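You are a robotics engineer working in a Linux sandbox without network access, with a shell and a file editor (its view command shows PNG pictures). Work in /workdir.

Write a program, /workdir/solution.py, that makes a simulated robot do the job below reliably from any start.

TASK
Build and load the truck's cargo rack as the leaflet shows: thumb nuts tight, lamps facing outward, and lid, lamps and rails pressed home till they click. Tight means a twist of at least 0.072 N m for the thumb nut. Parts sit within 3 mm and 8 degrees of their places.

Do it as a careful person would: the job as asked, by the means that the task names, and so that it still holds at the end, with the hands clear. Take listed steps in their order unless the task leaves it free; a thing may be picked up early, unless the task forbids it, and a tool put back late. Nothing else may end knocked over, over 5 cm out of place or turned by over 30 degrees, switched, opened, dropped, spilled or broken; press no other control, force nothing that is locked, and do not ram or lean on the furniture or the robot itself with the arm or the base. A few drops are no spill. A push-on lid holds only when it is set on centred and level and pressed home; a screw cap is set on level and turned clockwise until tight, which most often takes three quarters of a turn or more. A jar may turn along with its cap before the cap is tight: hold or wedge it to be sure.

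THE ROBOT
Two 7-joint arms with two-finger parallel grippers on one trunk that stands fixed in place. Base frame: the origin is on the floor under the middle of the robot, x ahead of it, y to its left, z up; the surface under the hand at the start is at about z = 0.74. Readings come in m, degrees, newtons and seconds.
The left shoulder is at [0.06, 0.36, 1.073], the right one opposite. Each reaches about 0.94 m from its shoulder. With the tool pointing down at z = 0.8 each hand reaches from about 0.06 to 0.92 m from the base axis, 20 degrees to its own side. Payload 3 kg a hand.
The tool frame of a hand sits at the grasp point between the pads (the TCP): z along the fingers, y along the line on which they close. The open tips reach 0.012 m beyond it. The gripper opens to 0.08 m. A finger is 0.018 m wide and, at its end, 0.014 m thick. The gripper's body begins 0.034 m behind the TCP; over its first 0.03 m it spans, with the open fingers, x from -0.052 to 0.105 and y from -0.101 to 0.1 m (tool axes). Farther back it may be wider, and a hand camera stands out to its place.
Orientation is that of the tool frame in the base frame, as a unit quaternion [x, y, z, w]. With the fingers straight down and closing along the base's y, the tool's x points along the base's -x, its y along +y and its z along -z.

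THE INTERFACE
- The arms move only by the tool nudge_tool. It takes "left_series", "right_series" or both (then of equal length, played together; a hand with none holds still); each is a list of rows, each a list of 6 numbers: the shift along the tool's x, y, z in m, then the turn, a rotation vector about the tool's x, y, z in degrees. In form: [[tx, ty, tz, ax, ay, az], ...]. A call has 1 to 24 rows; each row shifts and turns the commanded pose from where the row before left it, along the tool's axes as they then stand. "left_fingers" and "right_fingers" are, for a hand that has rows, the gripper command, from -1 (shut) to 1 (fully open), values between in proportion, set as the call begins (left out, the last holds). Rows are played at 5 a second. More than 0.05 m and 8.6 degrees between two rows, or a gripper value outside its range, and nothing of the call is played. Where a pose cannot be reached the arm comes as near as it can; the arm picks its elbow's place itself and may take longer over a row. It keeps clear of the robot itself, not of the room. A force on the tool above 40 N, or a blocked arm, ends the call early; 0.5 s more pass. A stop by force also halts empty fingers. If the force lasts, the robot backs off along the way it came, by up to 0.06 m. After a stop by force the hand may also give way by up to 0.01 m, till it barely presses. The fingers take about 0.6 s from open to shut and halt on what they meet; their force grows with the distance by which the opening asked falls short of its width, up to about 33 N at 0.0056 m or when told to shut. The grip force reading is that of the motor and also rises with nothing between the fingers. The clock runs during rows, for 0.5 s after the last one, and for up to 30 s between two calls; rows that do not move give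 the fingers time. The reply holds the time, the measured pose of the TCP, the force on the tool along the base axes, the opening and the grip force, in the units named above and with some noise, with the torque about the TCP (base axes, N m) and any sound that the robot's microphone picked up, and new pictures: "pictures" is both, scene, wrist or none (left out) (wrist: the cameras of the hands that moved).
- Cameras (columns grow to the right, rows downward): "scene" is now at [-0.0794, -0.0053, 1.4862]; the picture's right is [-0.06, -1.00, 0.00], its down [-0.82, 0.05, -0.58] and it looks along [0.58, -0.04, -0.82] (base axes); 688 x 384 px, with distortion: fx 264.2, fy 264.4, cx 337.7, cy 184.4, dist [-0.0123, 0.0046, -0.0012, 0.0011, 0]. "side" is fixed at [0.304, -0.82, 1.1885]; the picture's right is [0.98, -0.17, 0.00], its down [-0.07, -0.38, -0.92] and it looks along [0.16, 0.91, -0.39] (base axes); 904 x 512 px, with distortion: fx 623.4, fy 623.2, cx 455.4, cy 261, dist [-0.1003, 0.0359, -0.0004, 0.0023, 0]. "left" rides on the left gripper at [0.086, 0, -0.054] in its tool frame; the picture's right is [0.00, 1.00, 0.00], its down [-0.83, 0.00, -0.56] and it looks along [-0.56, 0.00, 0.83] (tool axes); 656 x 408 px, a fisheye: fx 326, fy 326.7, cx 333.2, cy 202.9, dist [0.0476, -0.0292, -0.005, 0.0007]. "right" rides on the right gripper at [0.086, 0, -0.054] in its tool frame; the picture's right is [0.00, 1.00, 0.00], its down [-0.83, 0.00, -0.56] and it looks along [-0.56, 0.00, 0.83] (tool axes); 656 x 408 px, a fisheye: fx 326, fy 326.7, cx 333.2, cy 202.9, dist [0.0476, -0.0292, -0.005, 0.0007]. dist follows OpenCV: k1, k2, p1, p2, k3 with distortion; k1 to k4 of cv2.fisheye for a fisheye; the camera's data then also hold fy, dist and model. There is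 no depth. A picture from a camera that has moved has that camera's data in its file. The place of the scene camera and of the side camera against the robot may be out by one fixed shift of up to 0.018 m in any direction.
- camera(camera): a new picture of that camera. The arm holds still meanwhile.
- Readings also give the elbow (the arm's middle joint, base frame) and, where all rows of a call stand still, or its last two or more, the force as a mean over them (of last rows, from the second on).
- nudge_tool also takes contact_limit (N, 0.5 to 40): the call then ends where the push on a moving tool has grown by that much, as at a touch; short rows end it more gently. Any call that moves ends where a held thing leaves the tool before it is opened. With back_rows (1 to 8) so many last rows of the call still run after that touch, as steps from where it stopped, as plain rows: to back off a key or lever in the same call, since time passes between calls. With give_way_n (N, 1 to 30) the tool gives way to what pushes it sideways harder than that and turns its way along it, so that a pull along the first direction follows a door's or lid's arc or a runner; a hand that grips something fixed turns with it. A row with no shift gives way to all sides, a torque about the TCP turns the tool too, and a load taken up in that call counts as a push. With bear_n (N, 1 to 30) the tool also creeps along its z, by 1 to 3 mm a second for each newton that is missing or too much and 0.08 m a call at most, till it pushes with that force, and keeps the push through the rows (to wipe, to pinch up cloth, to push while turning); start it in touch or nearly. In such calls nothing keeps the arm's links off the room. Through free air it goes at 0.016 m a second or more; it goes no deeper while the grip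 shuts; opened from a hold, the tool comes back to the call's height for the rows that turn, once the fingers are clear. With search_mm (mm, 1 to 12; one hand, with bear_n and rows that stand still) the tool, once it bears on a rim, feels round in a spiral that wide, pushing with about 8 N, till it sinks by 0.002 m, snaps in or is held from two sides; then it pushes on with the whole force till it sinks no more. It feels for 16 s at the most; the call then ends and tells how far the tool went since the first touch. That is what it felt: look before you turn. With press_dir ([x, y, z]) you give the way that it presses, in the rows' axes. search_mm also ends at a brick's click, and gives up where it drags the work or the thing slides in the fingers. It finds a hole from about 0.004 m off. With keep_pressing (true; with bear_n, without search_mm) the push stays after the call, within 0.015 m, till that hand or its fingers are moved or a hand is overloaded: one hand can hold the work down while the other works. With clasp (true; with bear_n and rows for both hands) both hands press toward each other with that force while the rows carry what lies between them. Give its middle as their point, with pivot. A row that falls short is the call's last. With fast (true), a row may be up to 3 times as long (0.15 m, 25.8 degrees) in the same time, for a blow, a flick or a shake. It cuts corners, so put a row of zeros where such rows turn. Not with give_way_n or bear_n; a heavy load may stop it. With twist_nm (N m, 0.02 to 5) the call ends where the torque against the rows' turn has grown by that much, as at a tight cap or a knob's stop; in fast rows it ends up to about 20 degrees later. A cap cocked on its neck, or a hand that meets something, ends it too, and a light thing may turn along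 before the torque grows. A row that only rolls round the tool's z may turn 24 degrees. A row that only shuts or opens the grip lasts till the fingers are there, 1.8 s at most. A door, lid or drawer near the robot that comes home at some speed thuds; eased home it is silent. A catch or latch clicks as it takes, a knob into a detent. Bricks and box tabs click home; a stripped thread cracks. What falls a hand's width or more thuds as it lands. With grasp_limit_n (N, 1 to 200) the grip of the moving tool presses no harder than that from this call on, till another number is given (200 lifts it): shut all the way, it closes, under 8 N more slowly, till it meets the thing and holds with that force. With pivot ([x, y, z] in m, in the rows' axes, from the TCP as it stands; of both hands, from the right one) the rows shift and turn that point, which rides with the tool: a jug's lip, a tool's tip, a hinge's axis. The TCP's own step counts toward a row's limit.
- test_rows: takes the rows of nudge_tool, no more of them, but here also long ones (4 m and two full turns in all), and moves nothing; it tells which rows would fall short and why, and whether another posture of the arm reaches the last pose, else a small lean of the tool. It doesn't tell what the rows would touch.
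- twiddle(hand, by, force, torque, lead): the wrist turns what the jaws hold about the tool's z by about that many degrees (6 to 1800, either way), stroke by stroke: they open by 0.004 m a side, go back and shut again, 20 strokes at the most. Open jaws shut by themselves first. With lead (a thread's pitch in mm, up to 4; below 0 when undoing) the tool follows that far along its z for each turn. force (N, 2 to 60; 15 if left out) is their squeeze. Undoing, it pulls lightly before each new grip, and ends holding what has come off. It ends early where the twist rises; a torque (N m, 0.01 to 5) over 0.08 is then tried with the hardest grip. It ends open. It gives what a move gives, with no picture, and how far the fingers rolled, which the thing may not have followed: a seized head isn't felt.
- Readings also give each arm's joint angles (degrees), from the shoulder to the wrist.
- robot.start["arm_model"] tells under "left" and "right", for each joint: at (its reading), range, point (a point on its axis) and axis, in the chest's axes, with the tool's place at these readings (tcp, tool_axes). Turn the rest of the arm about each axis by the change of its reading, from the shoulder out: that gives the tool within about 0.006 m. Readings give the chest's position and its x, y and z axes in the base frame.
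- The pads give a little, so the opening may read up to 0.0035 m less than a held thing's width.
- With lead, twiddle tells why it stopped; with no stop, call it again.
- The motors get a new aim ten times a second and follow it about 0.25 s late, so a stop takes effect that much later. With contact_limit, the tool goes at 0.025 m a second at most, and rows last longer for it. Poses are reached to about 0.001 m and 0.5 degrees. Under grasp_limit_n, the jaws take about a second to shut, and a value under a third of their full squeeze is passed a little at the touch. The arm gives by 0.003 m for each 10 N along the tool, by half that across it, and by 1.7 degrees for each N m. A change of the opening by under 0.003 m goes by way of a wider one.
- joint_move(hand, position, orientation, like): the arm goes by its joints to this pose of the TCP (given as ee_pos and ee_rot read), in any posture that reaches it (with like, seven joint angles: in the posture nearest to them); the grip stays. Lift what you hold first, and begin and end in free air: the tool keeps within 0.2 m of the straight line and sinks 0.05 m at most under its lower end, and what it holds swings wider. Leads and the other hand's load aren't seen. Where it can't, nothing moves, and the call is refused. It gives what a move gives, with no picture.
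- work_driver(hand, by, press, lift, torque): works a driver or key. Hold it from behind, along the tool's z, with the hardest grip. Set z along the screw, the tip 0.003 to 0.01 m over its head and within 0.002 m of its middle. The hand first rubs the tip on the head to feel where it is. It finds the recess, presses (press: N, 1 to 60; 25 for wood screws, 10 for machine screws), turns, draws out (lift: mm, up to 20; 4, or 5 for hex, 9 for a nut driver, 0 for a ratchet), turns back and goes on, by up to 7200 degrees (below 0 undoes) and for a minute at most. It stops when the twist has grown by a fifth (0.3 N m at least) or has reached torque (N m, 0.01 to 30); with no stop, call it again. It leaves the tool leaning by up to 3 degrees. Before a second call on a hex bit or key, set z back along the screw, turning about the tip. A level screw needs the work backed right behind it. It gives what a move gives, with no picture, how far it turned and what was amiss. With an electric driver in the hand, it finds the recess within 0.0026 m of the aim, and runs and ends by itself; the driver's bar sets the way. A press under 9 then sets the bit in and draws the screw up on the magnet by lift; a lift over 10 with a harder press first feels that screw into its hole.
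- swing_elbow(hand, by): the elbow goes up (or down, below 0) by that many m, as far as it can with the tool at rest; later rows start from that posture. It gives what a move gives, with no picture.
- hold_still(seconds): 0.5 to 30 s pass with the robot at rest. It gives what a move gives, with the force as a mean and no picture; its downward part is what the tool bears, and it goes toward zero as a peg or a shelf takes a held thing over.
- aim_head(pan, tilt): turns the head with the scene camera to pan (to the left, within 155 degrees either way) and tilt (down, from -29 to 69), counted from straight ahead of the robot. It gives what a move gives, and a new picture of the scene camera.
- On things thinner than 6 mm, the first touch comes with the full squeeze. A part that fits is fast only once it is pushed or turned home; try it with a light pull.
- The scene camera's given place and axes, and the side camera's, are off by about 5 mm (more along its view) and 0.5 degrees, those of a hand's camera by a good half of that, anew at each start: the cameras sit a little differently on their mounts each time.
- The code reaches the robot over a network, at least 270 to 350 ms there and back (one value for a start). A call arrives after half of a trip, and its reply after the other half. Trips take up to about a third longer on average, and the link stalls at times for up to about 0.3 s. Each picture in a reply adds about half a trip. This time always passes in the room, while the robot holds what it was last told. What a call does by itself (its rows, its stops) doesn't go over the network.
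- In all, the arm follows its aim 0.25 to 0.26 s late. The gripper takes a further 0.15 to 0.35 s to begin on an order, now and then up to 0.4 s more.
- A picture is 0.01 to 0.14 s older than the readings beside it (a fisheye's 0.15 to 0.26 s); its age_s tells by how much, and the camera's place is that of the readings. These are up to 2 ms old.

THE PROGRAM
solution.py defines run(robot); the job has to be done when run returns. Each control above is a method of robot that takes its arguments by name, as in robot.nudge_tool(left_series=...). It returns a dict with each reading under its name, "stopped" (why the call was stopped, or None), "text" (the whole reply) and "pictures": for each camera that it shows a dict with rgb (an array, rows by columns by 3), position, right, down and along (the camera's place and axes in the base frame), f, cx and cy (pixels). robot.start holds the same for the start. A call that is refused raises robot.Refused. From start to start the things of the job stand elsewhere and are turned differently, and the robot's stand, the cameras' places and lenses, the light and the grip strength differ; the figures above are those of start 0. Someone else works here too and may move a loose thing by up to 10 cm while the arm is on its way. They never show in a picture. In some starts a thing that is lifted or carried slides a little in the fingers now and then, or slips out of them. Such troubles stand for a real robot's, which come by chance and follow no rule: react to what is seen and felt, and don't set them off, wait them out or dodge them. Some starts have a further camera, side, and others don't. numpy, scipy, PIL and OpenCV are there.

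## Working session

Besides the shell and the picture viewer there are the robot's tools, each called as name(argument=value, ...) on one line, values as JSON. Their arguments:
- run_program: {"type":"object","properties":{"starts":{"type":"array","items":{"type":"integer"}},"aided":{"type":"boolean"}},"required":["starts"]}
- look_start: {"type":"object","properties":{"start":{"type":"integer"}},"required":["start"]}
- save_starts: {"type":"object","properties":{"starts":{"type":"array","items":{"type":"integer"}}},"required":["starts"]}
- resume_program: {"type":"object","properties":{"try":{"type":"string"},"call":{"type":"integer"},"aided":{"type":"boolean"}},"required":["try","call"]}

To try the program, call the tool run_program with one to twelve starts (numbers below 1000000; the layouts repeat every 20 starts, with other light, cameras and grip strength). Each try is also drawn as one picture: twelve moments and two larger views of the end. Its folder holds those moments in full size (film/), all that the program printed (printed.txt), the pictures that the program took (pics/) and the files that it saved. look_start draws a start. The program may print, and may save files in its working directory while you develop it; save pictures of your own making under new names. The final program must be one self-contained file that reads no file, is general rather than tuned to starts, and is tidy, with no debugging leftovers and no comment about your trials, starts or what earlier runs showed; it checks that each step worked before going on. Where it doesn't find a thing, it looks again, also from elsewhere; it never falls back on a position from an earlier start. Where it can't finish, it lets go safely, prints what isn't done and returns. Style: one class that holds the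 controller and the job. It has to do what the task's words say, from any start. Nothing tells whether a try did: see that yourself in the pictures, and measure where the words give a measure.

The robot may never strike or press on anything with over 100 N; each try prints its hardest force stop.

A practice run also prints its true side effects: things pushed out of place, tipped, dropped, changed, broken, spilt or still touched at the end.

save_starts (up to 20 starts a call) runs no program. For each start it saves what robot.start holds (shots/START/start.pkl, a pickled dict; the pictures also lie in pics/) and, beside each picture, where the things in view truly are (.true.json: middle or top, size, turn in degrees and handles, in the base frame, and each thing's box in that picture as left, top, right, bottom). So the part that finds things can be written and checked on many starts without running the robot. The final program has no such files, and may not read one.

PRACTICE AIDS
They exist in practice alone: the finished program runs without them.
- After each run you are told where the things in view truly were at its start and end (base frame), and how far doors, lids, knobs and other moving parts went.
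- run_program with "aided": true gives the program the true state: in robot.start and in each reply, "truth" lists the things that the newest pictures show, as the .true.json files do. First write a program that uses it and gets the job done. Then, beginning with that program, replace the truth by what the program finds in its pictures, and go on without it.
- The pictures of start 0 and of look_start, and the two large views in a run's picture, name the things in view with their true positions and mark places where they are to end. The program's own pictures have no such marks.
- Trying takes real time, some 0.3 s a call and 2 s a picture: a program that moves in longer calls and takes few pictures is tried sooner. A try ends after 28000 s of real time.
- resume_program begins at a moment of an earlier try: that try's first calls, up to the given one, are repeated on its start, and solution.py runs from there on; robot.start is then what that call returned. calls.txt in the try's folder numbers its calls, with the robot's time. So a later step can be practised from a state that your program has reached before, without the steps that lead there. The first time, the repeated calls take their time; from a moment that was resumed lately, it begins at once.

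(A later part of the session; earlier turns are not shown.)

```bash
cd /workdir/dev; sed -n 1,420p p5.py
```

```text
# ---------------------------------------------------------------- the job

TRAVEL = 0.125          # height of the TCP over the table on the way
GIVE = 0.37 * MM        # how far the arm yields to each newton
THREAD = 4.3 * MM       # how far a nut goes down its stud
LEAD = 0.8 * MM / 360   # for each degree
FIRM_TWIST = 0.14
FOLDED, STRETCHED = 0.232, 0.712    # how near to its shoulder a wrist can be, and how far
TRIES = 6


class Setback(Exception):
    """A step hasn't gone as it should."""


class RackBuilder:
    def __init__(self, robot):
        self.robot = robot
        self.reading = dict(robot.start)
        self.hands = [Bag(name=name, side=side, shoulder=np.array([0.06, 0.36 * side, 1.073]), parked=False,
                          pressed=False, camera=Bag(pose=MOUNT), wood=np.array([130, 110, 85], np.float32))
                      for name, side in (('left', 1), ('right', -1))]
        for hand in self.hands:
            hand.aim = self.tool(hand)
        self.table = 0.74
        self.deck = None
        self.scene = []
        self.cells = TABLE + [0, 0, self.table]
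        self.boards = np.zeros((0, 3))
        self.bare = self.area = np.zeros(TABLE.shape[:2], bool)
        self.mishaps = []
        self.lost_at = np.array([0.5, 0, 0.74])
        self.clicks = 0
        self.done = set()
        self.silent = []
        self.inspected = False

    # ------------------------------------------------------------ moving

    def tool(self, hand):
        pose = frame(self.reading[hand.name + '_ee_pos'])
        pose[:3, :3] = Rotation.from_quat(self.reading[hand.name + '_ee_rot']).as_matrix()
        return pose

    def width(self, hand):
        return self.reading[hand.name + '_gripper_width']

    def support(self, hand):
        return self.reading[hand.name + '_ft_force'][2]

    def order(self, control, **arguments):
        try:
            return getattr(self.robot, control)(**arguments)
        except self.robot.Refused as refusal:
            raise Setback('a move was refused: %s' % refusal)

    def mishap(self, hand, pose, what):
        """Remembers a pose in which something went wrong, so that the next plan differs."""
        self.mishaps.append((hand, self.aloft(pose)))
        return Setback(what)

    def play(self, series, **options):
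        """Plays the rows of one or both hands, and keeps track of the poses that they are told and of clicks."""
        reply = self.order('nudge_tool', **{hand.name + '_series': rows for hand, rows in series}, **options)
        self.reading.update(reply)
        heard = str(reply.get('heard', ''))
        self.clicks += heard.count('snap') - heard.count('pop')
        for hand, rows in series:
            hand.parked = False
            for row in rows:
                hand.aim = hand.aim @ twist(row * ROW_UNITS)
            miss = untwist(inv(hand.aim) @ self.tool(hand))
            hand.astray = norm(miss[:3]) > 0.008 or norm(miss[3:]) > 4 * DEG
            if reply['stopped']:
                hand.aim = self.tool(hand)
            elif 'bear_n' in options:
                hand.aim = raised(self.tool(hand), -GIVE * max(self.support(hand), 0))
            elif np.any(rows):
                hand.aim = hand.aim @ twist(miss * (1 if hand.astray or hand.pressed else 0.25))
            hand.pressed = 'bear_n' in options or hand.pressed and not np.any(rows)
        return reply

    def nudge(self, hand, rows, opening=None, **options):
        if opening is not None:
            options[hand.name + '_fingers'] = float(np.clip(opening / 0.04 - 1, -1, 1))
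        return self.play([(hand, rows)], **options)

    def move(self, hand, *goals, opening=None, look=False):
        """Goes through the goals in straight lines; with look, returns a view from the last one."""
        calls = [[]]
        for start, goal in zip([hand.aim, *goals], goals):
            rows = eased(hand, start, goal)
            if len(calls[-1]) + len(rows) > 22:
                calls.append([])
            calls[-1] += rows
        for rows in calls:
            last = look and rows is calls[-1]
            long = (norm(np.reshape(rows, (-1, 2, 3)), axis=2) > [0.048, 8.4]).any()
            reply = self.nudge(hand, rows + STILL * 2 * last, opening, fast=bool(long),
                               pictures='wrist' if last else 'none')
            if reply['stopped'] and self.width(hand) < 2 * MM:
                raise Setback(reply['stopped'])
            if reply['stopped'] or hand.astray:
                raise self.mishap(hand, goals[-1], reply['stopped'] or 'the hand fell short of its goal')
        return view_of(reply, hand) if look else None

    def feel(self, hand, goal, limit):
        """Goes slowly to the goal; tells whether the hand met that force on the way."""
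        count = int(np.clip(norm(goal[:3, 3] - hand.aim[:3, 3]) / 0.0025, 1, 23)) + 1
        rows = rows_of(between(hand, hand.aim, goal, np.linspace(0, 1, count + 1)))
        stopped = self.nudge(hand, rows, contact_limit=limit)['stopped']
        if hand.astray and not stopped:
            raise self.mishap(hand, goal, 'the hand fell short of its goal')
        return bool(stopped)

    def push(self, hand, force, way=0):
        """Sinks by about so much till it bears with that force, giving way to the sides."""
        for _ in range(3):
            reply = self.nudge(hand, STILL * min(10 + int(way / 0.003), 24), bear_n=force, give_way_n=1,
                               press_dir=(-hand.aim[2, :3]).tolist())
            if reply['stopped'] or self.support(hand) > 0.45 * force:
                return

    def relax(self, hand):
        """Takes the strain of a push out of the arm."""
        self.nudge(hand, STILL * 6, bear_n=1.5, give_way_n=1, press_dir=(-hand.aim[2, :3]).tolist())

    def aloft(self, tool):
        return raised(tool, max(0, self.table + TRAVEL - tool[2, 3]))

    def route(self, hand, start, goal):
        """Poses that lead up from a start, clear of the leaflets and of the own shoulder, and down to a goal."""
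        def room(stops):
            return min(min(clearance(pose, boxes, self.boards), stretch(hand, pose) - FOLDED)
                       for a, b in zip(stops, stops[1:]) for pose in between(hand, a, b, np.linspace(0.1, 0.9, 9)))

        loads = [apply(t.pose, t.model.corners) for t in self.scene if t.hand is hand]
        boxes = np.array([*hand_boxes(0, 0.08), *[(load.min(0), load.max(0)) for load in loads]])
        up, over = self.aloft(start), self.aloft(goal)
        ways = [[up, over]]
        ways += [[up, frame((x, 0, 0)) @ between(hand, up, over, [0.5])[0], over] for x in (0.06, 0.12)]
        ways += [[up, frame((x, 0, 0)) @ up, frame((x, 0, 0)) @ over, over] for x in (-0.06, -0.12)]
        stops = [start, *max(ways, key=room), goal]
        return [b for a, b in zip(stops, stops[1:]) if not np.allclose(a, b, atol=2e-3)] or [goal]

    def travel(self, hand, goal, **options):
        self.make_way(hand)
        return self.move(hand, *self.route(hand, hand.aim, goal), **options)

    def make_way(self, hand):
        """Takes the other hand away, and brings this one's elbow back up if it has wandered."""
        self.park(self.hands[hand is self.hands[0]])
        tool = self.tool(hand)
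        if tool[2, 3] > self.table + TRAVEL - 0.01 and swivel(hand, tool, self.reading[hand.name + '_elbow']) > 0.1:
            note('elbow', swivel(hand, tool, self.reading[hand.name + '_elbow']))
            self.reading.update(self.order('swing_elbow', hand=hand.name, by=0.3))
            hand.aim = self.tool(hand)
            note('elbow', swivel(hand, tool, self.reading[hand.name + '_elbow']), untwist(inv(tool) @ hand.aim) / spread(1, 1))

    def park(self, hand):
        """Takes a hand high up, where the other can pass under it."""
        if not hand.parked:
            place = [0.46, 0.45 * hand.side, 1.3]
            try:
                self.move(hand, *self.route(hand, hand.aim, frame(place) @ DOWN))
            except Setback:
                self.reading.update(self.order('joint_move', hand=hand.name, position=place, orientation=[0, 1, 0, 0],
                                               like=[-13, -25, 0, 110, 0, 95, -13]))
                hand.aim = self.tool(hand)
            hand.parked = True

    # ------------------------------------------------------------ planning

    def loose(self):
        return [thing for thing in self.scene if thing.kind.holds and thing.step is None]

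    def obstacles(self, but=None):
        return np.concatenate([self.boards] + [surface(t) for t in self.scene if t is not but and not t.hand])

    def effort(self, hand, tool, boxes, points):
        """What speaks against a pose of a hand; infinite where it won't do."""
        room, lean = tool_yaw(hand, tool)[1], 180 - tilt(tool)
        near, far = sorted(stretch(hand, pose) for pose in (tool, self.aloft(tool)))
        if room < 12 + lean / 2 or near < FOLDED or far > STRETCHED or lowest(tool, boxes) < self.table:
            return np.inf
        strain = 100 * max(0, FOLDED + 0.05 - near, far - STRETCHED + 0.05) + ((164 - room) / 120) ** 2
        failed = sum(np.exp(-norm(untwist(inv(pose) @ self.aloft(tool)) / spread(15, 20)) ** 2)
                     for other, pose in self.mishaps if other is hand)
        return (crowding(clearance(tool, boxes, points)) + strain + CLASH / 2 * failed
                + hand.parked * 0.25 + np.interp(-tool[1, 3] * hand.side, (0, 0.18, 0.38), (0, 1, 13)))

    def pickups(self, part, options):
        """The ways in which a hand can pick a part up in one of these grips, easiest first."""
        points, ways = self.obstacles(but=part), []
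        for grip, hand in product(options, self.hands):
            effort = self.effort(hand, part.pose @ grip.onset, hand_boxes(grip.width, grip.opening), points)
            if effort < np.inf:
                ways.append(Bag(part=part, hand=hand, grip=grip, helper=None, effort=grip.cost + effort))
        return sorted(ways, key=lambda way: way.effort)

    def relays(self, part, pickups):
        """The ways in which one hand picks a fallen part up and the other takes it over by its top."""
        ways = []
        upright = new_thing(part.kind, frame((0, 0, self.table)))
        for grip, hand in product(grips(upright, self.table, [0]), self.hands):
            best = Bag(effort=CLASH)
            for helper in pickups if np.allclose(grip.onset, grip.pose) else []:
                effort, relative = helper.effort + grip.cost, inv(helper.grip.pose) @ grip.pose
                if effort >= best.effort:
                    break
                offer = None if helper.hand is hand or tilt(relative) < 60 else meeting(helper.hand, relative)
                gap = 0 if offer is None else hands_apart(relative, helper.grip, grip)
                if gap > 2.5 * MM:
                    effort += 2 * crowding(gap) + sum(self.effort(*pose, PALM, self.boards) for pose in
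                                                      ((helper.hand, offer), (hand, offer @ relative)))
                    if effort < best.effort:
                        best = Bag(part=part, hand=hand, grip=grip, helper=helper, offer=offer, effort=effort)
            if best.effort < CLASH:
                ways.append(best)
        return ways

    def plan(self, part, ways, goals):
        """The best of the ways to take a part, with the best of the goals, which come with a cost of their own."""
        points = self.obstacles(but=part)
        poses, costs = np.reshape([pose for pose, _ in goals], (-1, 4, 4)), np.array([cost for _, cost in goals])
        best = Bag(part=part, cost=np.inf, effort=np.inf)
        for way in sorted(ways, key=lambda way: way.effort):
            tools, boxes = poses @ way.grip.pose, hand_boxes(way.grip.width, way.grip.width + 4 * MM)
            totals = way.effort + costs + np.arccos(np.clip(-tools[:, 2, 2], -1, 1)) ** 2 * 10
            for k in np.flatnonzero((totals < best.cost) & (lowest(tools, boxes) > self.table)):
                effort = self.effort(way.hand, tools[k], boxes, points) if totals[k] < best.cost else np.inf
                if totals[k] + effort < best.cost:
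                    best = Bag(**{**vars(way), 'effort': way.effort + effort}, goal=poses[k], cost=totals[k] + effort)
        return best

    def plan_mounting(self, part, place):
        """The best way to bring a part straight to a place on the deck. Of fallen parts, only those that click
        go straight there; the others are stood up and looked at first."""
        fallen, ways = tilt(part.pose) > 25, []
        if part.steady and (part.kind.click or not fallen):
            ways = self.pickups(part, grips(part, self.table, range(-30, 61 if fallen else 31, 15)))
            ways += self.relays(part, self.pickups(part, pinches(part, self.table))) if fallen else []
        return self.plan(part, ways, [(self.deck.pose @ place @ frame(yaw=turn), 0)
                                      for turn in range(0, 360, part.kind.period or 30)])

    def plan_aside(self, part):
        """The best way to bring a part to an open spot on the table, as far toward upright as the hands can."""
        free = np.pad(self.bare[1:-1, 1:-1], 1)
        free[cells_of(self.obstacles(but=part))] = False
        room = np.minimum(ndimage.distance_transform_edt(free) * CELL, 0.1)
        appeal = room + self.area - norm(TABLE[..., :2] - [0.48, 0], axis=-1) ** 2 / 3
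        spots = zip(*np.nonzero(self.area & (appeal == ndimage.maximum_filter(appeal, 25))))
        spots = sorted(spots, key=lambda spot: appeal[spot])[-6:]
        rests = part.kind.rests[0 not in part.kind.levels:] + [resting(part.model, part.pose)] * (not part.steady)
        goals = []
        for rest, spot, yaw in product(rests, spots, range(0, 360, 45)):
            goal = frame(TABLE[spot] + [0, 0, self.table], yaw) @ rest
            gap = room[cells_of(apply(goal, part.model.corners))].min()
            goals += [(raised(goal, fall * MM), tilt(rest) / 2 + 2 * fall - 150 * gap + 15)
                      for fall in (0, 4, 8) if gap > 0.012]
        ways = self.pickups(part, pinches(part, self.table))
        if part.steady and tilt(part.pose) > 25 and 0 in part.kind.levels:
            ways += self.relays(part, ways)
        return self.plan(part, ways, goals)

    def rehearse(self, way):
        """Asks the robot whether the hands can get to the part, to each other and on to the goal."""
        first = way.helper or way
        self.make_way(first.hand)
        legs = [(first.hand, way.part.pose @ first.grip.onset)]
        if way.helper:
            legs += [(first.hand, way.offer), (way.hand, way.offer @ inv(first.grip.pose) @ way.grip.pose)]
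        stops = {hand.name: [hand.aim] for hand in self.hands}
        for hand, tool in legs + [(way.hand, way.goal @ way.grip.pose)]:
            own = stops[hand.name]
            own += self.route(hand, own[-1], tool)
            rows = [row for a, b in zip(own, own[1:]) for row in rows_of(between(hand, a, b, (0, 0.5, 1)))]
            if 'fall short' in self.order('test_rows', **{hand.name + '_series': rows})['text']:
                self.mishap(hand, tool, 'out of reach')
                return False
        return True

    def sweep(self, point, opening):
        """The hand that can turn best over a point, and the longest run of headings that are free to it."""
        boxes, points = hand_boxes(opening, opening), self.obstacles()
        points = points[norm(points[:, :2] - point[:2], axis=1) > 12 * MM]
        options = []
        for hand in self.hands:
            yaws = easy_yaw(hand, point) + np.arange(-132, 133, 12)
            costs = np.array([self.effort(hand, frame(point, yaw) @ DOWN, boxes, points) for yaw in yaws])
            runs, count = ndimage.label(costs < 12)
            options += [(costs[runs == k].min() - (runs == k).sum() / 2, hand, yaws[runs == k])
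                        for k in range(1, count + 1)]
        return min(options, key=lambda option: option[0], default=(0, None, []))[1:]

    # ------------------------------------------------------------ looking

    def survey(self):
        """Pictures of the whole table from both hands, taken from above the leaflets."""
        views = []
        for x, y in ((0.52, 0.115), (0.68, 0.115), (0.36, 0.115), (0.36, -0.115), (0.52, -0.115), (0.68, -0.115)):
            ways = [(hand, hand.aim, frame((x, y + 0.215 * hand.side, 1.04)) @ DOWN @ frame(pitch=15 if x < 0.6 else 10))
                    for hand in self.hands]
            count = max(len(eased(*way)) for way in ways) + 2
            reply = self.play([(way[0], eased(*way, count) + STILL * 2) for way in ways], fast=True, pictures='wrist',
                              left_fingers=1, right_fingers=1)
            views += [view_of(reply, hand) for hand in self.hands]
        return views

    def look_round(self, point):
        """Close pictures of a place from three sides."""
        point = np.r_[max(point[0], 0.24), point[1], self.table + TRAVEL]
        hand, yaws = self.sweep(point, 0.08)
        return [self.travel(hand, frame(point, yaw) @ DOWN, opening=0.08, look=True)
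                for yaw in (np.linspace(yaws[0], yaws[-1], 7)[[1, 3, 5]] if hand else [])]

    def standing(self, sort, tries, views, scene):
        """Things of a kind that stand upright as they are laid out, best first."""
        return discover(sort, tries, views, scene, self.cells + [0, 0, sort.levels[0]], sort.rests[0],
                        spread((5, 5, 1), (0, 0, 15)))

    def find_deck(self, views):
        """The lines on the deck repeat, so fits from all round compete unless the first is very good."""
        for deck in self.standing(PLATFORM, 4, views, [])[:1]:
            for size in (1, 0.6):
                starts = [deck.pose @ frame((x * size * MM, y * size * MM, 0), yaw * size + half) for x, y, yaw, half
                          in product((-8, 0, 8), (-9, 0, 9), (-4, 0, 4), (0, 180)) if not (half and x)]
                if deck.score < 0.6:
                    deck.score = settle(deck, starts, best_views(views, deck, 4), [], spread((5, 5, 1), (0, 0, 5)), 8)
            if deck.score > 0.3:
                return deck
        raise Setback('the deck is not in sight')

    def calibrate(self, views):
        """Finds how each camera sits on its hand, from the pads and the deck, and the table's height."""
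        pairs = []
        for hand in self.hands:
            own = [view for view in views if view.hand is hand]
            mean = Bag(**{**vars(own[0]), 'image': np.mean([view.image for view in own], 0)})
            pairs.append((mean, mean.fingers[0]))
            results = []
            for shift in np.mgrid[-3:4:6, -5:6:5, -6:7:6].reshape(3, -1).T:
                hand.camera.pose = MOUNT @ frame(shift * MM)
                share = fit(pairs[-1:], [(hand.camera, spread(4, 0))], [], (12, 8, 5, 3, 2))
                results.append((share, hand.camera.pose))
            hand.camera.pose = max(results, key=lambda result: result[0])[1]
        self.deck = self.find_deck(views)
        fit(pairs * 3 + [(view, self.deck) for view in views],
            [(self.deck, spread((10, 10, 3), (0, 0, 5)))] + [(hand.camera, spread(4, 0.4)) for hand in self.hands],
            [], (8, 6, 4, 3, 2, 2))
        self.table = self.deck.pose[2, 3]
        self.scene = [self.deck]

    def take_stock(self):
        """Finds the deck, the leaflets and the parts as they are laid out."""
        views = self.survey()
        self.calibrate(views)
        self.cells, self.bare, self.boards = table_top(views, self.table)
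        self.scene += [t for t in self.standing(FURNISHINGS[1], 2, views, self.scene)[:1] if t.score > 0.3]
        for sort in KINDS.values():
            count = sum(step[0] is sort for step in STEPS)
            for part in [t for t in self.standing(sort, count + 5, views, self.scene) if t.score > 0.32][:count]:
                level = min(self.table + sort.levels, key=lambda z: abs(z - part.pose[2, 3]))
                part.pose = raised(part.pose, level - part.pose[2, 3])
                note('found', sort.name, part.score, part.pose[:3, 3], heading(part.pose))
                self.scene.append(part)
        self.find_holders(views)
        self.area = among(self.scene)
        self.find_missing(views)

    def find_holders(self, views):
        """The holders of the ladders and the rails lie under these; that of the lamps shows by itself."""
        for name in ('sand ladder', 'rail'):
            pair = [part.pose for part in self.loose() if part.kind.name == name]
            if len(pair) == 2 and norm((pair[0] - pair[1])[:3, 3]) < 0.07:
                self.scene.append(new_thing(HOLDERS[name], frame((*sum(pair)[:2, 3] / 2, self.table), heading(pair[0]))))
        self.scene += [t for t in self.standing(FURNISHINGS[0], 3, views, self.scene)[:1] if t.score > 0.35]

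    def take_stock_again(self):
        """Looks over the table anew, and searches for each loose part that isn't where it was."""
        views = self.survey()
        try:
            self.follow_deck(best_views(views, self.deck, 4))
        except Setback:
            pose = self.find_deck(views).pose
            pose = pose @ frame(yaw=180 * (pose[:3, 0] @ self.deck.pose[:3, 0] < 0))
            self.deck.pose = raised(pose, self.table - pose[2, 3])
            self.follow_deck(best_views(views, self.deck, 4))
        self.bare = table_top(views, self.table)[1]
        for part in self.loose():
            score = settle(part, [part.pose], best_views(views, part, 4), self.scene, spread((2, 2, 0), (0, 0, 5)), 5)
            note('known', part.kind.name, score)
            if score < 0.3 or part.doubtful:
                self.forget(part)
        self.find_missing(views)

    def find_missing(self, views):
        for sort in KINDS.values():
            for _ in range(sum(step[0] is sort for step in STEPS) - sum(t.kind is sort for t in self.scene)):
                self.search(sort, views)

    def forget(self, part):
        self.scene = [t for t in self.scene if t is not part]
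        self.done.discard(part.step)

    def vacant(self, sort):
        """The first step for that kind that has no part yet."""
        return min(k for k, step in enumerate(STEPS) if step[0] is sort and all(t.step != k for t in self.scene))

    def ground(self):
        cells = self.cells.copy()
        cells[ndimage.binary_erosion(over_deck(self.deck, cells), iterations=2), 2] += TOP * MM
        return cells

    def credible(self, parts):
        """Those of the parts that don't reach into the table or the deck, best first."""
        return best_first(part for part in parts if sunk(part.model, part.pose, self.ground()) < 4.5 * MM)
```

```bash
cd /workdir/dev; sed -n 420,810p p5.py; cat wrap.py which.py x0.py x6.py
```

```text
    def guesses(self, sort, views, tries):
        """Where and how a missing part may rest, on the table, on the deck or in its place; best first."""
        limits = spread(5, (8, 8, 12 * bool(sort.period)))
        found = [part for rest in sort.rests
                 for part in discover(sort, tries, views, self.scene, self.ground(), rest, limits)]
        goal = self.deck.pose @ STEPS[self.vacant(sort)][1]
        part = new_thing(sort, goal)
        part.score = settle(part, [goal, raised(goal, 5 * MM)], best_views(views, part, 4), self.scene,
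                            spread((1, 1, 3), 2), 6)
        return self.credible(found + [part])

    def examine(self, sort, point):
        """Works out from close by whether a missing part is about there, and how it lies; best first."""
        views = self.look_round(point)
        found = [part for part in self.guesses(sort, views, 3) if norm(middle_of(part)[:2] - point[:2]) < 0.08]
        if views and not (found and found[0].score > 0.5):
            found = self.credible(found + [tumbled(sort, point, views, self.scene, self.ground())])
        note('examine', sort.name, point, *[np.r_[t.score, middle_of(t) * 1000, t.pose[2, :3]] for t in found[:3]])
        return [part for part in found if part.score > 0.27]

    def enter(self, part):
        """Takes a part that has been examined into the scene: as mounted if it has come to sit in its place."""
        step = self.vacant(part.kind)
        part.examined = True
        self.scene.append(part)
        if is_at(part, self.deck.pose @ STEPS[step][1]):
            self.mount(part, step, STEPS[step][1])
        else:
            part.steady = bed(part, self.table)

    def search(self, sort, views):
        """Examines the places where a missing part seems to be, where a hand last lost a part, and the deck."""
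        points = [middle_of(guess) for guess in self.guesses(sort, views, 4) if guess.score > 0.2]
        points = points[:1] + [self.lost_at, self.deck.pose[:3, 3]] + points[1:4]
        found = []
        for k, point in enumerate(points):
            if all(part.score < 0.36 for part in found) and all(norm((point - p)[:2]) > 0.04 for p in points[:k]):
                found += self.examine(sort, point)
        if found:
            self.enter(best_first(found)[0])

    def follow_deck(self, views):
        """The deck stands loose: measures where it is now, and moves what is on it along."""
        before, load = self.deck.pose, [t for t in self.scene if t.step is not None]
        rack = new_thing(PLATFORM, before)
        rack.model = join(DECK, *[placed(part.model, part.place) for part in load])

        def fitted(start, slack, reaches):
            rack.pose = start
            return fit([(view, rack) for view in views], [(rack, slack * spread((2, 2, 0.1), (0.02, 0.02, 1)))],
                       [t for t in self.scene[1:] if t.step is None], reaches), rack.pose

        results = [fitted(before, 1, reaches) for reaches in ((3, 3, 2, 2), (8, 5, 3, 2, 2))]
        if views and max(share for share, _ in results) < 0.42:
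            pivot = views[0].tool[:3, 3] if len(views) == 1 else before[:3, 3]
            results += [fitted(frame(pivot + shift, yaw) @ frame(-pivot) @ before, 3, (14, 10, 6, 3, 2))
                        for shift in np.array([(0, 0, 0), (7, 0, 0), (-7, 0, 0), (0, 7, 0), (0, -7, 0)]) * MM
                        for yaw in range(-16, 17, 4)]
        share, pose = max(results, key=lambda result: result[0])
        note('deck', share, untwist(inv(before) @ pose) / spread(1, 1))
        if share < 0.33:
            raise Setback('the deck is not where it was')
        self.deck.pose = pose
        for part in load:
            part.pose = pose @ part.place

    def sight(self, part, view):
        """Measures where a loose part lies from close by."""
        before, turn = part.pose, bool(part.kind.period)
        limits = spread((3, 3, 0), (0, 0, 8 * turn)) if tilt(before) < 1 else spread(0.7, 0.5)
        score = settle(part, [before], [view], self.scene, limits, 8)
        if score < 0.45 and not part.examined:
            starts = [before @ frame((x * MM, y * MM, 0), yaw * turn)
                      for x, y, yaw in np.mgrid[-5:6:5, -5:6:5, -12:13:12].reshape(3, -1).T]
            score = settle(part, [part.pose] + starts, [view], self.scene, limits, 8)
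        note('look', score, untwist(inv(before) @ part.pose) / spread(1, 1))
        if score < (0.22 if part.examined else 0.33):
            raise Setback('the %s is not where it was' % part.kind.name)

    def sight_held(self, part, view, wide):
        """Measures how a part sits between the pads: as it was gripped, slid down or, with wide, slid along."""
        before, turn = part.gripped, bool(part.kind.period)
        score = settle(part, [before], [view], self.scene, spread((0.5, 0.5, 0.3), (0.4, 0.4, 0.6 * turn)), 4)
        firm, down = part.pose, -view.tool[2, :3]
        shifts = [down * z for z in (2, 4, 6, 8, 10)]
        if wide:
            shifts += [down * z + [x, 0, 0] for x in (-9, -6, -3, 3, 6, 9) for z in (0, 4)]
        slid = settle(part, [frame(shift * MM) @ before for shift in shifts], [view], self.scene,
                      spread((0.6, 0.6, 2), (1, 1, turn)), 5)
        moved = middle_of(part) - apply(before, part.model.middle)
        note('held', score, untwist(firm @ inv(before)) / spread(1, 1), slid, moved / MM)
        if slid < score + 0.07 or (moved @ down < 2 * MM and not wide):
            part.pose = firm

    def agreement(self, part, views):
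        """How well the pictures show a mounted part in its place."""
        pose = part.pose
        score = settle(part, [pose], views, self.scene, spread((0.5, 0.5, 2), (0.2, 0.2, 2)), 6)
        note('check', score, untwist(inv(pose) @ part.pose) / spread(1, 1), part.kind.name)
        part.pose = pose
        return score

    def verify(self, part, views):
        """Makes sure that a part sits in its place, from more sides where the first pictures leave doubt."""
        if self.agreement(part, views) < 0.25:
            views = self.look_round(middle_of(part))
            self.follow_deck(views)
            if self.agreement(part, views) < 0.15:
                self.forget(part)
                raise Setback('the %s is not in its place' % part.kind.name)

    # ------------------------------------------------------------ handling

    def shut_on(self, way, tool):
        """Feels its way to a pose round a part and shuts the fingers. Returns the part's pose in them."""
        part, hand, grip = way.part, way.hand, way.grip
        if self.feel(hand, tool, 3) and norm((self.tool(hand) - tool)[:3, 3]) > 3 * MM:
            raise self.mishap(hand, tool, 'the hand met something short of the %s' % part.kind.name)
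        self.nudge(hand, STILL * 2, 0)
        slip = inv(self.tool(hand)) @ tool
        note('grip', (self.width(hand) - grip.width) / MM, untwist(slip) / spread(1, 1))
        if abs(self.width(hand) + 0.7 * MM - grip.width) > (2.5 * MM if part.steady else 0.6 * grip.width):
            raise self.mishap(hand, tool, 'the fingers did not get the %s' % part.kind.name)
        return frame(slip[:3, 3] * [1, 0, 1]) @ inv(grip.pose)

    def carry(self, part, hand, pose, home):
        """Enters a part as held. Its home is where it is put back if something goes wrong."""
        part.hand, part.width, part.pose, part.gripped, part.home = hand, self.width(hand), pose, pose, home

    def pick(self, way):
        part, hand, grip = way.part, way.hand, way.grip
        part.doubtful = True
        tool = part.pose @ grip.onset
        self.sight(part, self.travel(hand, self.aloft(tool), opening=grip.opening, look=True))
        tool = part.pose @ grip.onset
        view = self.move(hand, raised(tool, max(self.table + 0.075 - tool[2, 3], 0.03)), look=True)
        if self.agreement(part, [view]) < 0.2 * part.steady:
            raise Setback('the %s has moved' % part.kind.name)
        pose = self.shut_on(way, tool)
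        if over_deck(self.deck, middle_of(part)) and self.feel(hand, raised(tool, 0.015), 2.5):
            raise self.mishap(hand, tool, 'the %s is caught on the deck' % part.kind.name)
        self.carry(part, hand, pose, tool @ inv(grip.pose))

    def back_off(self, hand):
        """Opens the fingers a little and draws them back along their length."""
        self.nudge(hand, STILL * 2, max(self.width(hand), hand.grip.opening))
        self.move(hand, hand.aim @ frame((0, 0, -0.07)))

    def hand_over(self, way):
        part, giver, taker = way.part, way.helper.hand, way.hand
        giver.grip, taker.grip = way.helper.grip, way.grip
        self.sight_held(part, self.move(giver, self.aloft(giver.aim), look=True), wide=False)
        self.travel(giver, way.offer)
        tool = self.tool(giver) @ part.pose @ way.grip.pose
        self.move(taker, *(tool @ frame((0, 0, -back)) for back in (0.12, 0.035)), opening=way.grip.opening)
        try:
            pose = self.shut_on(way, tool)
        except Setback:
            self.back_off(taker)
            raise
        self.carry(part, taker, pose, frame((*apply(part.home, part.model.middle)[:2], self.table), heading(part.home)))
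        self.back_off(giver)

    def take(self, way):
        note('PART', way.part.kind.name, way.hand.name, way.cost, way.part.pose[:3, 3], np.r_[tilt(way.part.pose), 180 - tilt(way.part.pose @ (way.helper or way).grip.pose), 180 - tilt(way.goal @ way.grip.pose)])
        note('way', 'relay' if way.helper else 'alone', 'steady' if way.part.steady else 'unsteady', 'to', way.goal[:3, 3], tilt(way.goal), 'w', (way.helper or way).grip.width / MM, (way.helper or way).grip.pose[:3, 3] / MM) if way.part.examined or not over_deck(self.deck, way.goal[:3, 3]) else 0
        self.pick(way.helper or way)
        if way.helper:
            self.hand_over(way)

    def let_go(self, part, pose, by):
        hand, part.hand, part.pose = part.hand, None, pose
        self.nudge(hand, STILL * 2, self.width(hand) + by)

    def set_down(self, part, goal):
        hand, tool = part.hand, goal @ inv(part.pose)
        self.travel(hand, raised(tool, 0.025))
        self.feel(hand, raised(tool, -0.003), 2.5)
        self.let_go(part, goal, 10 * MM)
        self.move(hand, self.aloft(hand.aim))

    def set_aside(self, way):
        part = way.part
        self.take(way)
        self.set_down(part, way.goal)
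        self.forget(part)
        self.lost_at = middle_of(part)
        found = self.examine(part.kind, self.lost_at)
        if not found:
            raise Setback('the %s is not where it was set down' % part.kind.name)
        self.enter(found[0])

    def mount(self, part, step, place):
        part.pose, part.step, part.place, part.doubtful = self.deck.pose @ place, step, place, False

    def insert(self, part, place):
        """Brings a held part down into its place on the deck, and presses it in if it is to click."""
        hand, sort, clicks = part.hand, part.kind, self.clicks
        entry = sort.entry - 5 * MM * np.isclose(place[2, 3], 27 * MM)

        def seat(x=0, y=0):
            return self.deck.pose @ frame((x * MM, y * MM, 0)) @ place @ inv(part.pose)

        def height():
            note('at', untwist(inv(seat()) @ self.tool(hand)) / spread(1, 1), self.clicks - clicks)
            if abs(self.width(hand) - part.width) > 3 * MM:
                raise Setback('the %s has left the fingers' % sort.name)
            return self.tool(hand)[2, 3] - seat()[2, 3]

        view = self.travel(hand, raised(seat(), entry + 0.014), look=True)
        for attempt, shift in enumerate([(0, 0)] * 3 + [(1.5, 0), (-1.5, 0), (0, 1.5), (0, -1.5)]):
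            self.follow_deck([view])
            self.sight_held(part, view, wide=attempt == 2)
            self.move(hand, raised(seat(*shift), entry + 0.004))
            self.push(hand, 6, entry)
            for force in (16, 26):
                stuck = self.clicks <= clicks if sort.click else 5.5 * MM < height() < entry - 3 * MM
                if stuck:
                    self.push(hand, force)
            self.relax(hand)
            if height() < entry - 3 * MM or self.clicks > clicks:
                return
            view = self.move(hand, raised(seat(), entry + 0.014), look=True)
        raise self.mishap(hand, seat(), 'the %s does not go into its place' % sort.name)

    def choose(self, sort, place):
        """The way to bring a part of a kind to a place. One that has strayed or stands close to the places goes
        first. One that can't be brought as it lies is set aside first, or else its neighbour is."""
        def haste(way):
            places = [(self.deck.pose @ at)[:3, 3] for other, at in STEPS if other is sort]
            gap = norm(places - way.part.pose[:3, 3], axis=1).min()
            return min(way.cost, 2 * CLASH) + 200 * min(0.08, gap) - 3 * CLASH * way.part.examined

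        for _ in range(10):
            direct = min((self.plan_mounting(t, place) for t in self.loose() if t.kind is sort), key=haste, default=None)
            if not direct:
                raise Setback('no %s is in sight' % sort.name)
            ways = [direct]
            near = sorted(self.loose(), key=lambda t: norm(middle_of(t) - middle_of(direct.part)))
            for part in near[:4]:
                if ways[-1].effort > CLASH and norm(middle_of(part) - middle_of(direct.part)) < 0.11:
                    ways.append(self.plan_aside(part))
            way = ways[-1] if ways[-1].effort <= CLASH else min(ways[:2], key=lambda way: way.effort)
            if way.cost == np.inf:
                break
            if self.rehearse(way):
                if way is direct:
                    return way
                self.set_aside(way)
        raise Setback('no hand can take the %s as it lies' % sort.name)

    def fetch(self, step):
        """Brings a part of the right kind to the place of a step."""
        way = self.choose(*STEPS[step])
        part, place = way.part, inv(self.deck.pose) @ way.goal
        self.take(way)
        self.insert(part, place)
        self.let_go(part, way.goal, 4.7 * MM)
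        self.mount(part, step, place)
        view = self.move(way.hand, self.aloft(way.hand.aim), look=True)
        self.follow_deck([view])
        self.verify(part, [view])

    def screw(self, nut):
        """Turns a nut down its stud stroke by stroke, till it resists a measured twist in two grips."""
        width = nut.kind.holds[0].width
        seat = apply(nut.pose, [0, 0, 17.5 * MM])
        hand, yaws = self.sweep(seat, width + 7 * MM)
        if len(yaws) < 4:
            raise Setback('no hand has room to turn the nut')
        note('sweep', hand.name, yaws[0], yaws[-1])

        def grip_pose(yaw):
            return frame(seat + [0, 0, max(THREAD - nut.rolled * LEAD, 0)], yaw) @ DOWN

        firm = 0
        self.travel(hand, raised(grip_pose(yaws[-1]), 0.025), opening=width + 7 * MM)
        self.feel(hand, grip_pose(yaws[-1]), 4)
        while firm < 2:
            self.nudge(hand, STILL * 2, 0)
            if abs(self.width(hand) - width) > 3 * MM or nut.rolled > 3600:
                raise Setback('the nut does not tighten')
            step = 3 if firm else 20 if (nut.rolled + np.ptp(yaws)) * LEAD < THREAD else 7
            turn = min(np.ptp(yaws), 24 * step)
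            stopped = self.nudge(hand, roll(turn, step), twist_nm=0.1, bear_n=8)['stopped']
            tight = stopped and all(self.nudge(hand, roll(24, 2), twist_nm=FIRM_TWIST)['stopped'] for _ in range(2))
            yaw = tool_yaw(hand, hand.aim)[0]
            nut.rolled, firm = nut.rolled + yaws[-1] - yaw, firm + 1 if tight else 0
            self.nudge(hand, STILL * 2, width + 7 * MM)
            if firm < 2:
                self.nudge(hand, rows_of([hand.aim, grip_pose(yaw)]) + roll(yaw - yaws[-1], 23))
        note('screwed', nut.rolled)
        self.follow_deck([self.move(hand, self.aloft(hand.aim), look=True)])

    def press(self, part):
        """Presses on top of a mounted part with the shut fingers."""
        top = part.pose @ frame((0, 0, part.model.corners[:, 2].max() + 12 * MM))
        boxes, points = hand_boxes(0, 0), self.obstacles(but=part)
        hand, tool = min(((hand, top @ frame(yaw=yaw) @ DOWN) for hand in self.hands for yaw in range(0, 360, 45)),
                         key=lambda way: self.effort(*way, boxes, points))
        note('press', part.kind.name)
        self.travel(hand, raised(tool, 0.012), opening=0)
        self.push(hand, 25, 0.012)
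        self.relax(hand)
        self.follow_deck([self.move(hand, self.aloft(hand.aim), look=True)])

    def press_home(self):
        """Each part that clicks has to have been heard to; presses them, newest first, while a click is missing."""
        parts = sorted((t for t in self.scene if t.step is not None and t.kind.click), key=lambda t: -t.step)
        for part in parts[:1] + parts:
            if self.clicks < len(parts):
                self.press(part)
        if self.clicks < len(parts):
            self.silent.append(parts[0].kind.name)
        self.clicks = len(parts)

    def withdraw(self):
        """Sets down what a hand still holds where it came from, lets go, and lifts the hands clear."""
        for hand in self.hands:
            for part in [t for t in self.scene if t.hand is hand]:
                self.lost_at = hand.aim[:3, 3]
                if self.width(hand) > 2 * MM:
                    self.set_down(part, part.home)
                self.forget(part)
            if not hand.parked:
                self.nudge(hand, STILL * 2, self.width(hand) + 6 * MM)
                self.park(hand)

    # ------------------------------------------------------------ the leaflet

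    def carry_out(self, step):
        if all(t.step != step for t in self.scene):
            self.fetch(step)
        for part in self.scene:
            if part.step == step and part.kind.name == 'thumb nut':
                self.screw(part)
        self.press_home()
        self.done.add(step)

    def inspect(self):
        """Looks the finished rack over, but for the parts that others cover and hold."""
        views = self.look_round(self.deck.pose[:3, 3])
        self.follow_deck(views)
        for part in [t for t in self.scene if t.step is not None and t.kind.name not in ('sand ladder', 'cool box')]:
            self.verify(part, views)
        self.inspected = True

    def left_to_do(self):
        return [step for step in range(len(STEPS)) if step not in self.done]

    def advance(self):
        if self.left_to_do():
            self.carry_out(self.left_to_do()[0])
        else:
            self.inspect()

    def persist(self, action):
        """Does something; after a setback, takes the hands back, looks at the table anew and tries again."""
        for attempt in range(TRIES):
            try:
                if attempt:
                    self.withdraw()
                    if self.deck:
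                        self.take_stock_again()
                action()
                return True
            except Setback as setback:
                print('Setback: %s.' % setback)
                note('SETBACK', setback)
        return False

    def build(self):
        going = self.persist(self.take_stock)
        for _ in range(len(STEPS) + TRIES):
            going = going and self.persist(self.advance) and not self.inspected
        self.persist(self.withdraw)
        if self.silent:
            print('Pressed hard, but not heard to click: %s.' % ', '.join(self.silent))
        if self.left_to_do():
            print('Not done: %s.' % ', '.join(STEPS[step][0].name for step in self.left_to_do()))
        else:
            print('The rack is built and loaded%s.' % ('' if self.inspected else ', but has not passed the last look'))


def run(robot):
    RackBuilder(robot).build()


# ======== dev wrapper
import pickle, time, traceback, os
LOG = []; LINES = []; JOB = [None]; T0 = time.time()
def fmt(a):
    if isinstance(a, (float, np.floating)): return '%.4g' % a
    if isinstance(a, np.ndarray): return '[' + ' '.join('%.3g' % x if abs(x) > 0.095 or x == 0 else '%.2f' % x for x in a.ravel()) + ']'
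    return str(a)
def note(*a):
    LINES.append('      ## ' + ' '.join(fmt(x) for x in a)); open('trace.txt', 'a').write(LINES[-1] + '\n')
def state():
    j = JOB[0]
    return dict(mounts={h.name: h.camera.pose for h in j.hands}, table=j.table,
                scene=[(t.kind.name, t.pose, t.hand.name if t.hand else None, t.place, t.step) for t in j.scene])
class Spy:
    def __init__(s, robot): s.r = robot; s.start = robot.start; s.Refused = robot.Refused; s.n = 0; s.f = open('log.pkl', 'wb')
    def __getattr__(s, name):
        def call(**kw):
            st = state(); s.n += 1
            o = getattr(s.r, name)(**kw)
            hs = [h for h in ('left', 'right') if h + '_series' in kw or kw.get('hand') == h]; h = hs[0] if hs else 'left'
            known = set(s.start) | {'stopped', 'left_mean force', 'right_mean force'}
            extra = [l.replace('the force on the tool changed by as much as was asked; the commanded pose now lies on the row\'s line, as far along as the tool got', 'CONTACT') for l in o['text'].split('\n') if l.split(':')[0] not in known and 'joints allow' not in l]
            opt = {k: (len(v) if 'series' in k else np.round(v, 2).tolist() if not isinstance(v, (str, bool)) else v) for k, v in kw.items() if v is not False and not (k == 'pictures' and v == 'none')}
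            line = '%d t%.0f/%.0f %s %s' % (s.n, o.get('time', 0), time.time() - T0, name[:5], ' '.join('%s=%s' % (k.replace('_series', '').replace('left_', '').replace('right_', '')[:7], v) for k, v in opt.items()))
            if h + '_ee_pos' in o:
                line += ' -> %s F%s M%s w%.1f q3,7=%s' % (np.round(np.array(o[h + '_ee_pos']) * 1000, 1).tolist(), o.get(h + '_mean force', o[h + '_ft_force']), o[h + '_moment'], o[h + '_gripper_width'] * 1000, [round(o[h + '_joint angles'][k]) for k in (2, 6)])
            open('trace.txt', 'a').write(line.replace(', ', ',') + (' | ' + ' | '.join(extra) if extra else '') + '\n')
            pics = {c: {**p, 'rgb': cv2.imencode('.png', p['rgb'])[1]} for c, p in o['pictures'].items()}
            pickle.dump((s.n, name, kw, {**o, 'pictures': pics}, st), s.f); s.f.flush()
            return o
        return call
def run(robot):
    spy = Spy(robot); job = JOB[0] = RackBuilder(spy)
    try:
        DEV(job, robot)
    except Exception:
        print(traceback.format_exc()[-700:])
    pickle.dump((spy.n + 1, 'end', {}, {'pictures': {}}, state()), spy.f); spy.f.close()
def WHICH(robot):
    T = {0: (0.6218, 0.6374), 1: (0.6686, 0.4539), 2: (0.5021, 0.4587), 3: (0.5247, 0.4838), 4: (0.5999, 0.5411), 5: (0.4812, 0.652), 6: (0.6142, 0.5371), 7: (0.5973, 0.6482), 8: (0.5936, 0.5829), 9: (0.482, 0.4765), 10: (0.4961, 0.6318), 11: (0.5716, 0.4386), 12: (0.5514, 0.5325), 13: (0.6477, 0.5582), 14: (0.4813, 0.4671), 15: (0.6219, 0.5444), 16: (0.5461, 0.5283), 17: (0.6388, 0.4744), 18: (0.6081, 0.5462), 19: (0.478, 0.5588)}
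    return min(T, key=lambda s: abs(T[s][0] - robot.start["left_ee_pos"][0]) + abs(T[s][1] - robot.start["right_ee_pos"][0]))
def DEV(job, robot):
    job.build()
SALT = 0
def DEV(job, robot):
    """practice harness: lets every third part fall once on its way"""
    k = WHICH(robot); rng = np.random.default_rng(k + 100 * SALT)
    todo = set(DROPS(k)); insert = job.insert
    def dropping(part, place):
        step = job.left_to_do()[0]
        if step not in todo: return insert(part, place)
        todo.discard(step); hand = part.hand
        goal = raised(job.deck.pose @ place @ inv(part.pose), part.kind.entry + 0.014)
        up, over = job.aloft(hand.aim), job.aloft(goal); f = rng.uniform(*SPAN)
        a = between(hand, up, over, [np.clip(f, 0, 1)])[0]
        if f < 0: a = raised(a, f * 0.3 * (up[2, 3] - hand.aim[2, 3]) / 0.3)
        if f > 1: a = raised(a, (1 - f) * (over[2, 3] - goal[2, 3]) * 3)
        job.move(hand, *([a] if f < 0 else [up, a] if f <= 1 else [up, over, a]))
        to = over if f >= 0 else up
        b = between(hand, a, to, [min(1, 0.1 / (norm((to - a)[:3, 3]) + 1e-3), 50 / (abs(tool_yaw(hand, a)[0] - tool_yaw(hand, to)[0]) + 1))])[0]
        note('DROP', part.kind.name, f, a[:3, 3])
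        job.nudge(hand, rows_of(between(hand, a, b, np.linspace(0, 1, 5))), job.width(hand) + 2 * MM, fast=True)
        job.nudge(hand, STILL * 2, 0)
        raise Setback('dropped on purpose')
    job.insert = dropping
    if not SCREW: job.screw = lambda nut: None
    job.persist(job.take_stock)
    for step in range(len(STEPS)):
        if not job.persist(job.advance):
            note('GIVEUP', STEPS[step][0].name); job.persist(job.withdraw); job.done.add(step)
            if all(t.step != step for t in job.scene):
                ghost = new_thing(STEPS[step][0], np.eye(4)); job.mount(ghost, step, frame((0, 0, -0.2))); job.scene.append(ghost); job.clicks += ghost.kind.click
    job.persist(job.withdraw)
def DROPS(k): return [s for s in range(18) if (s + k) % 4 == 0]
SPAN = (-0.4, 0.9)
SCREW = False
```

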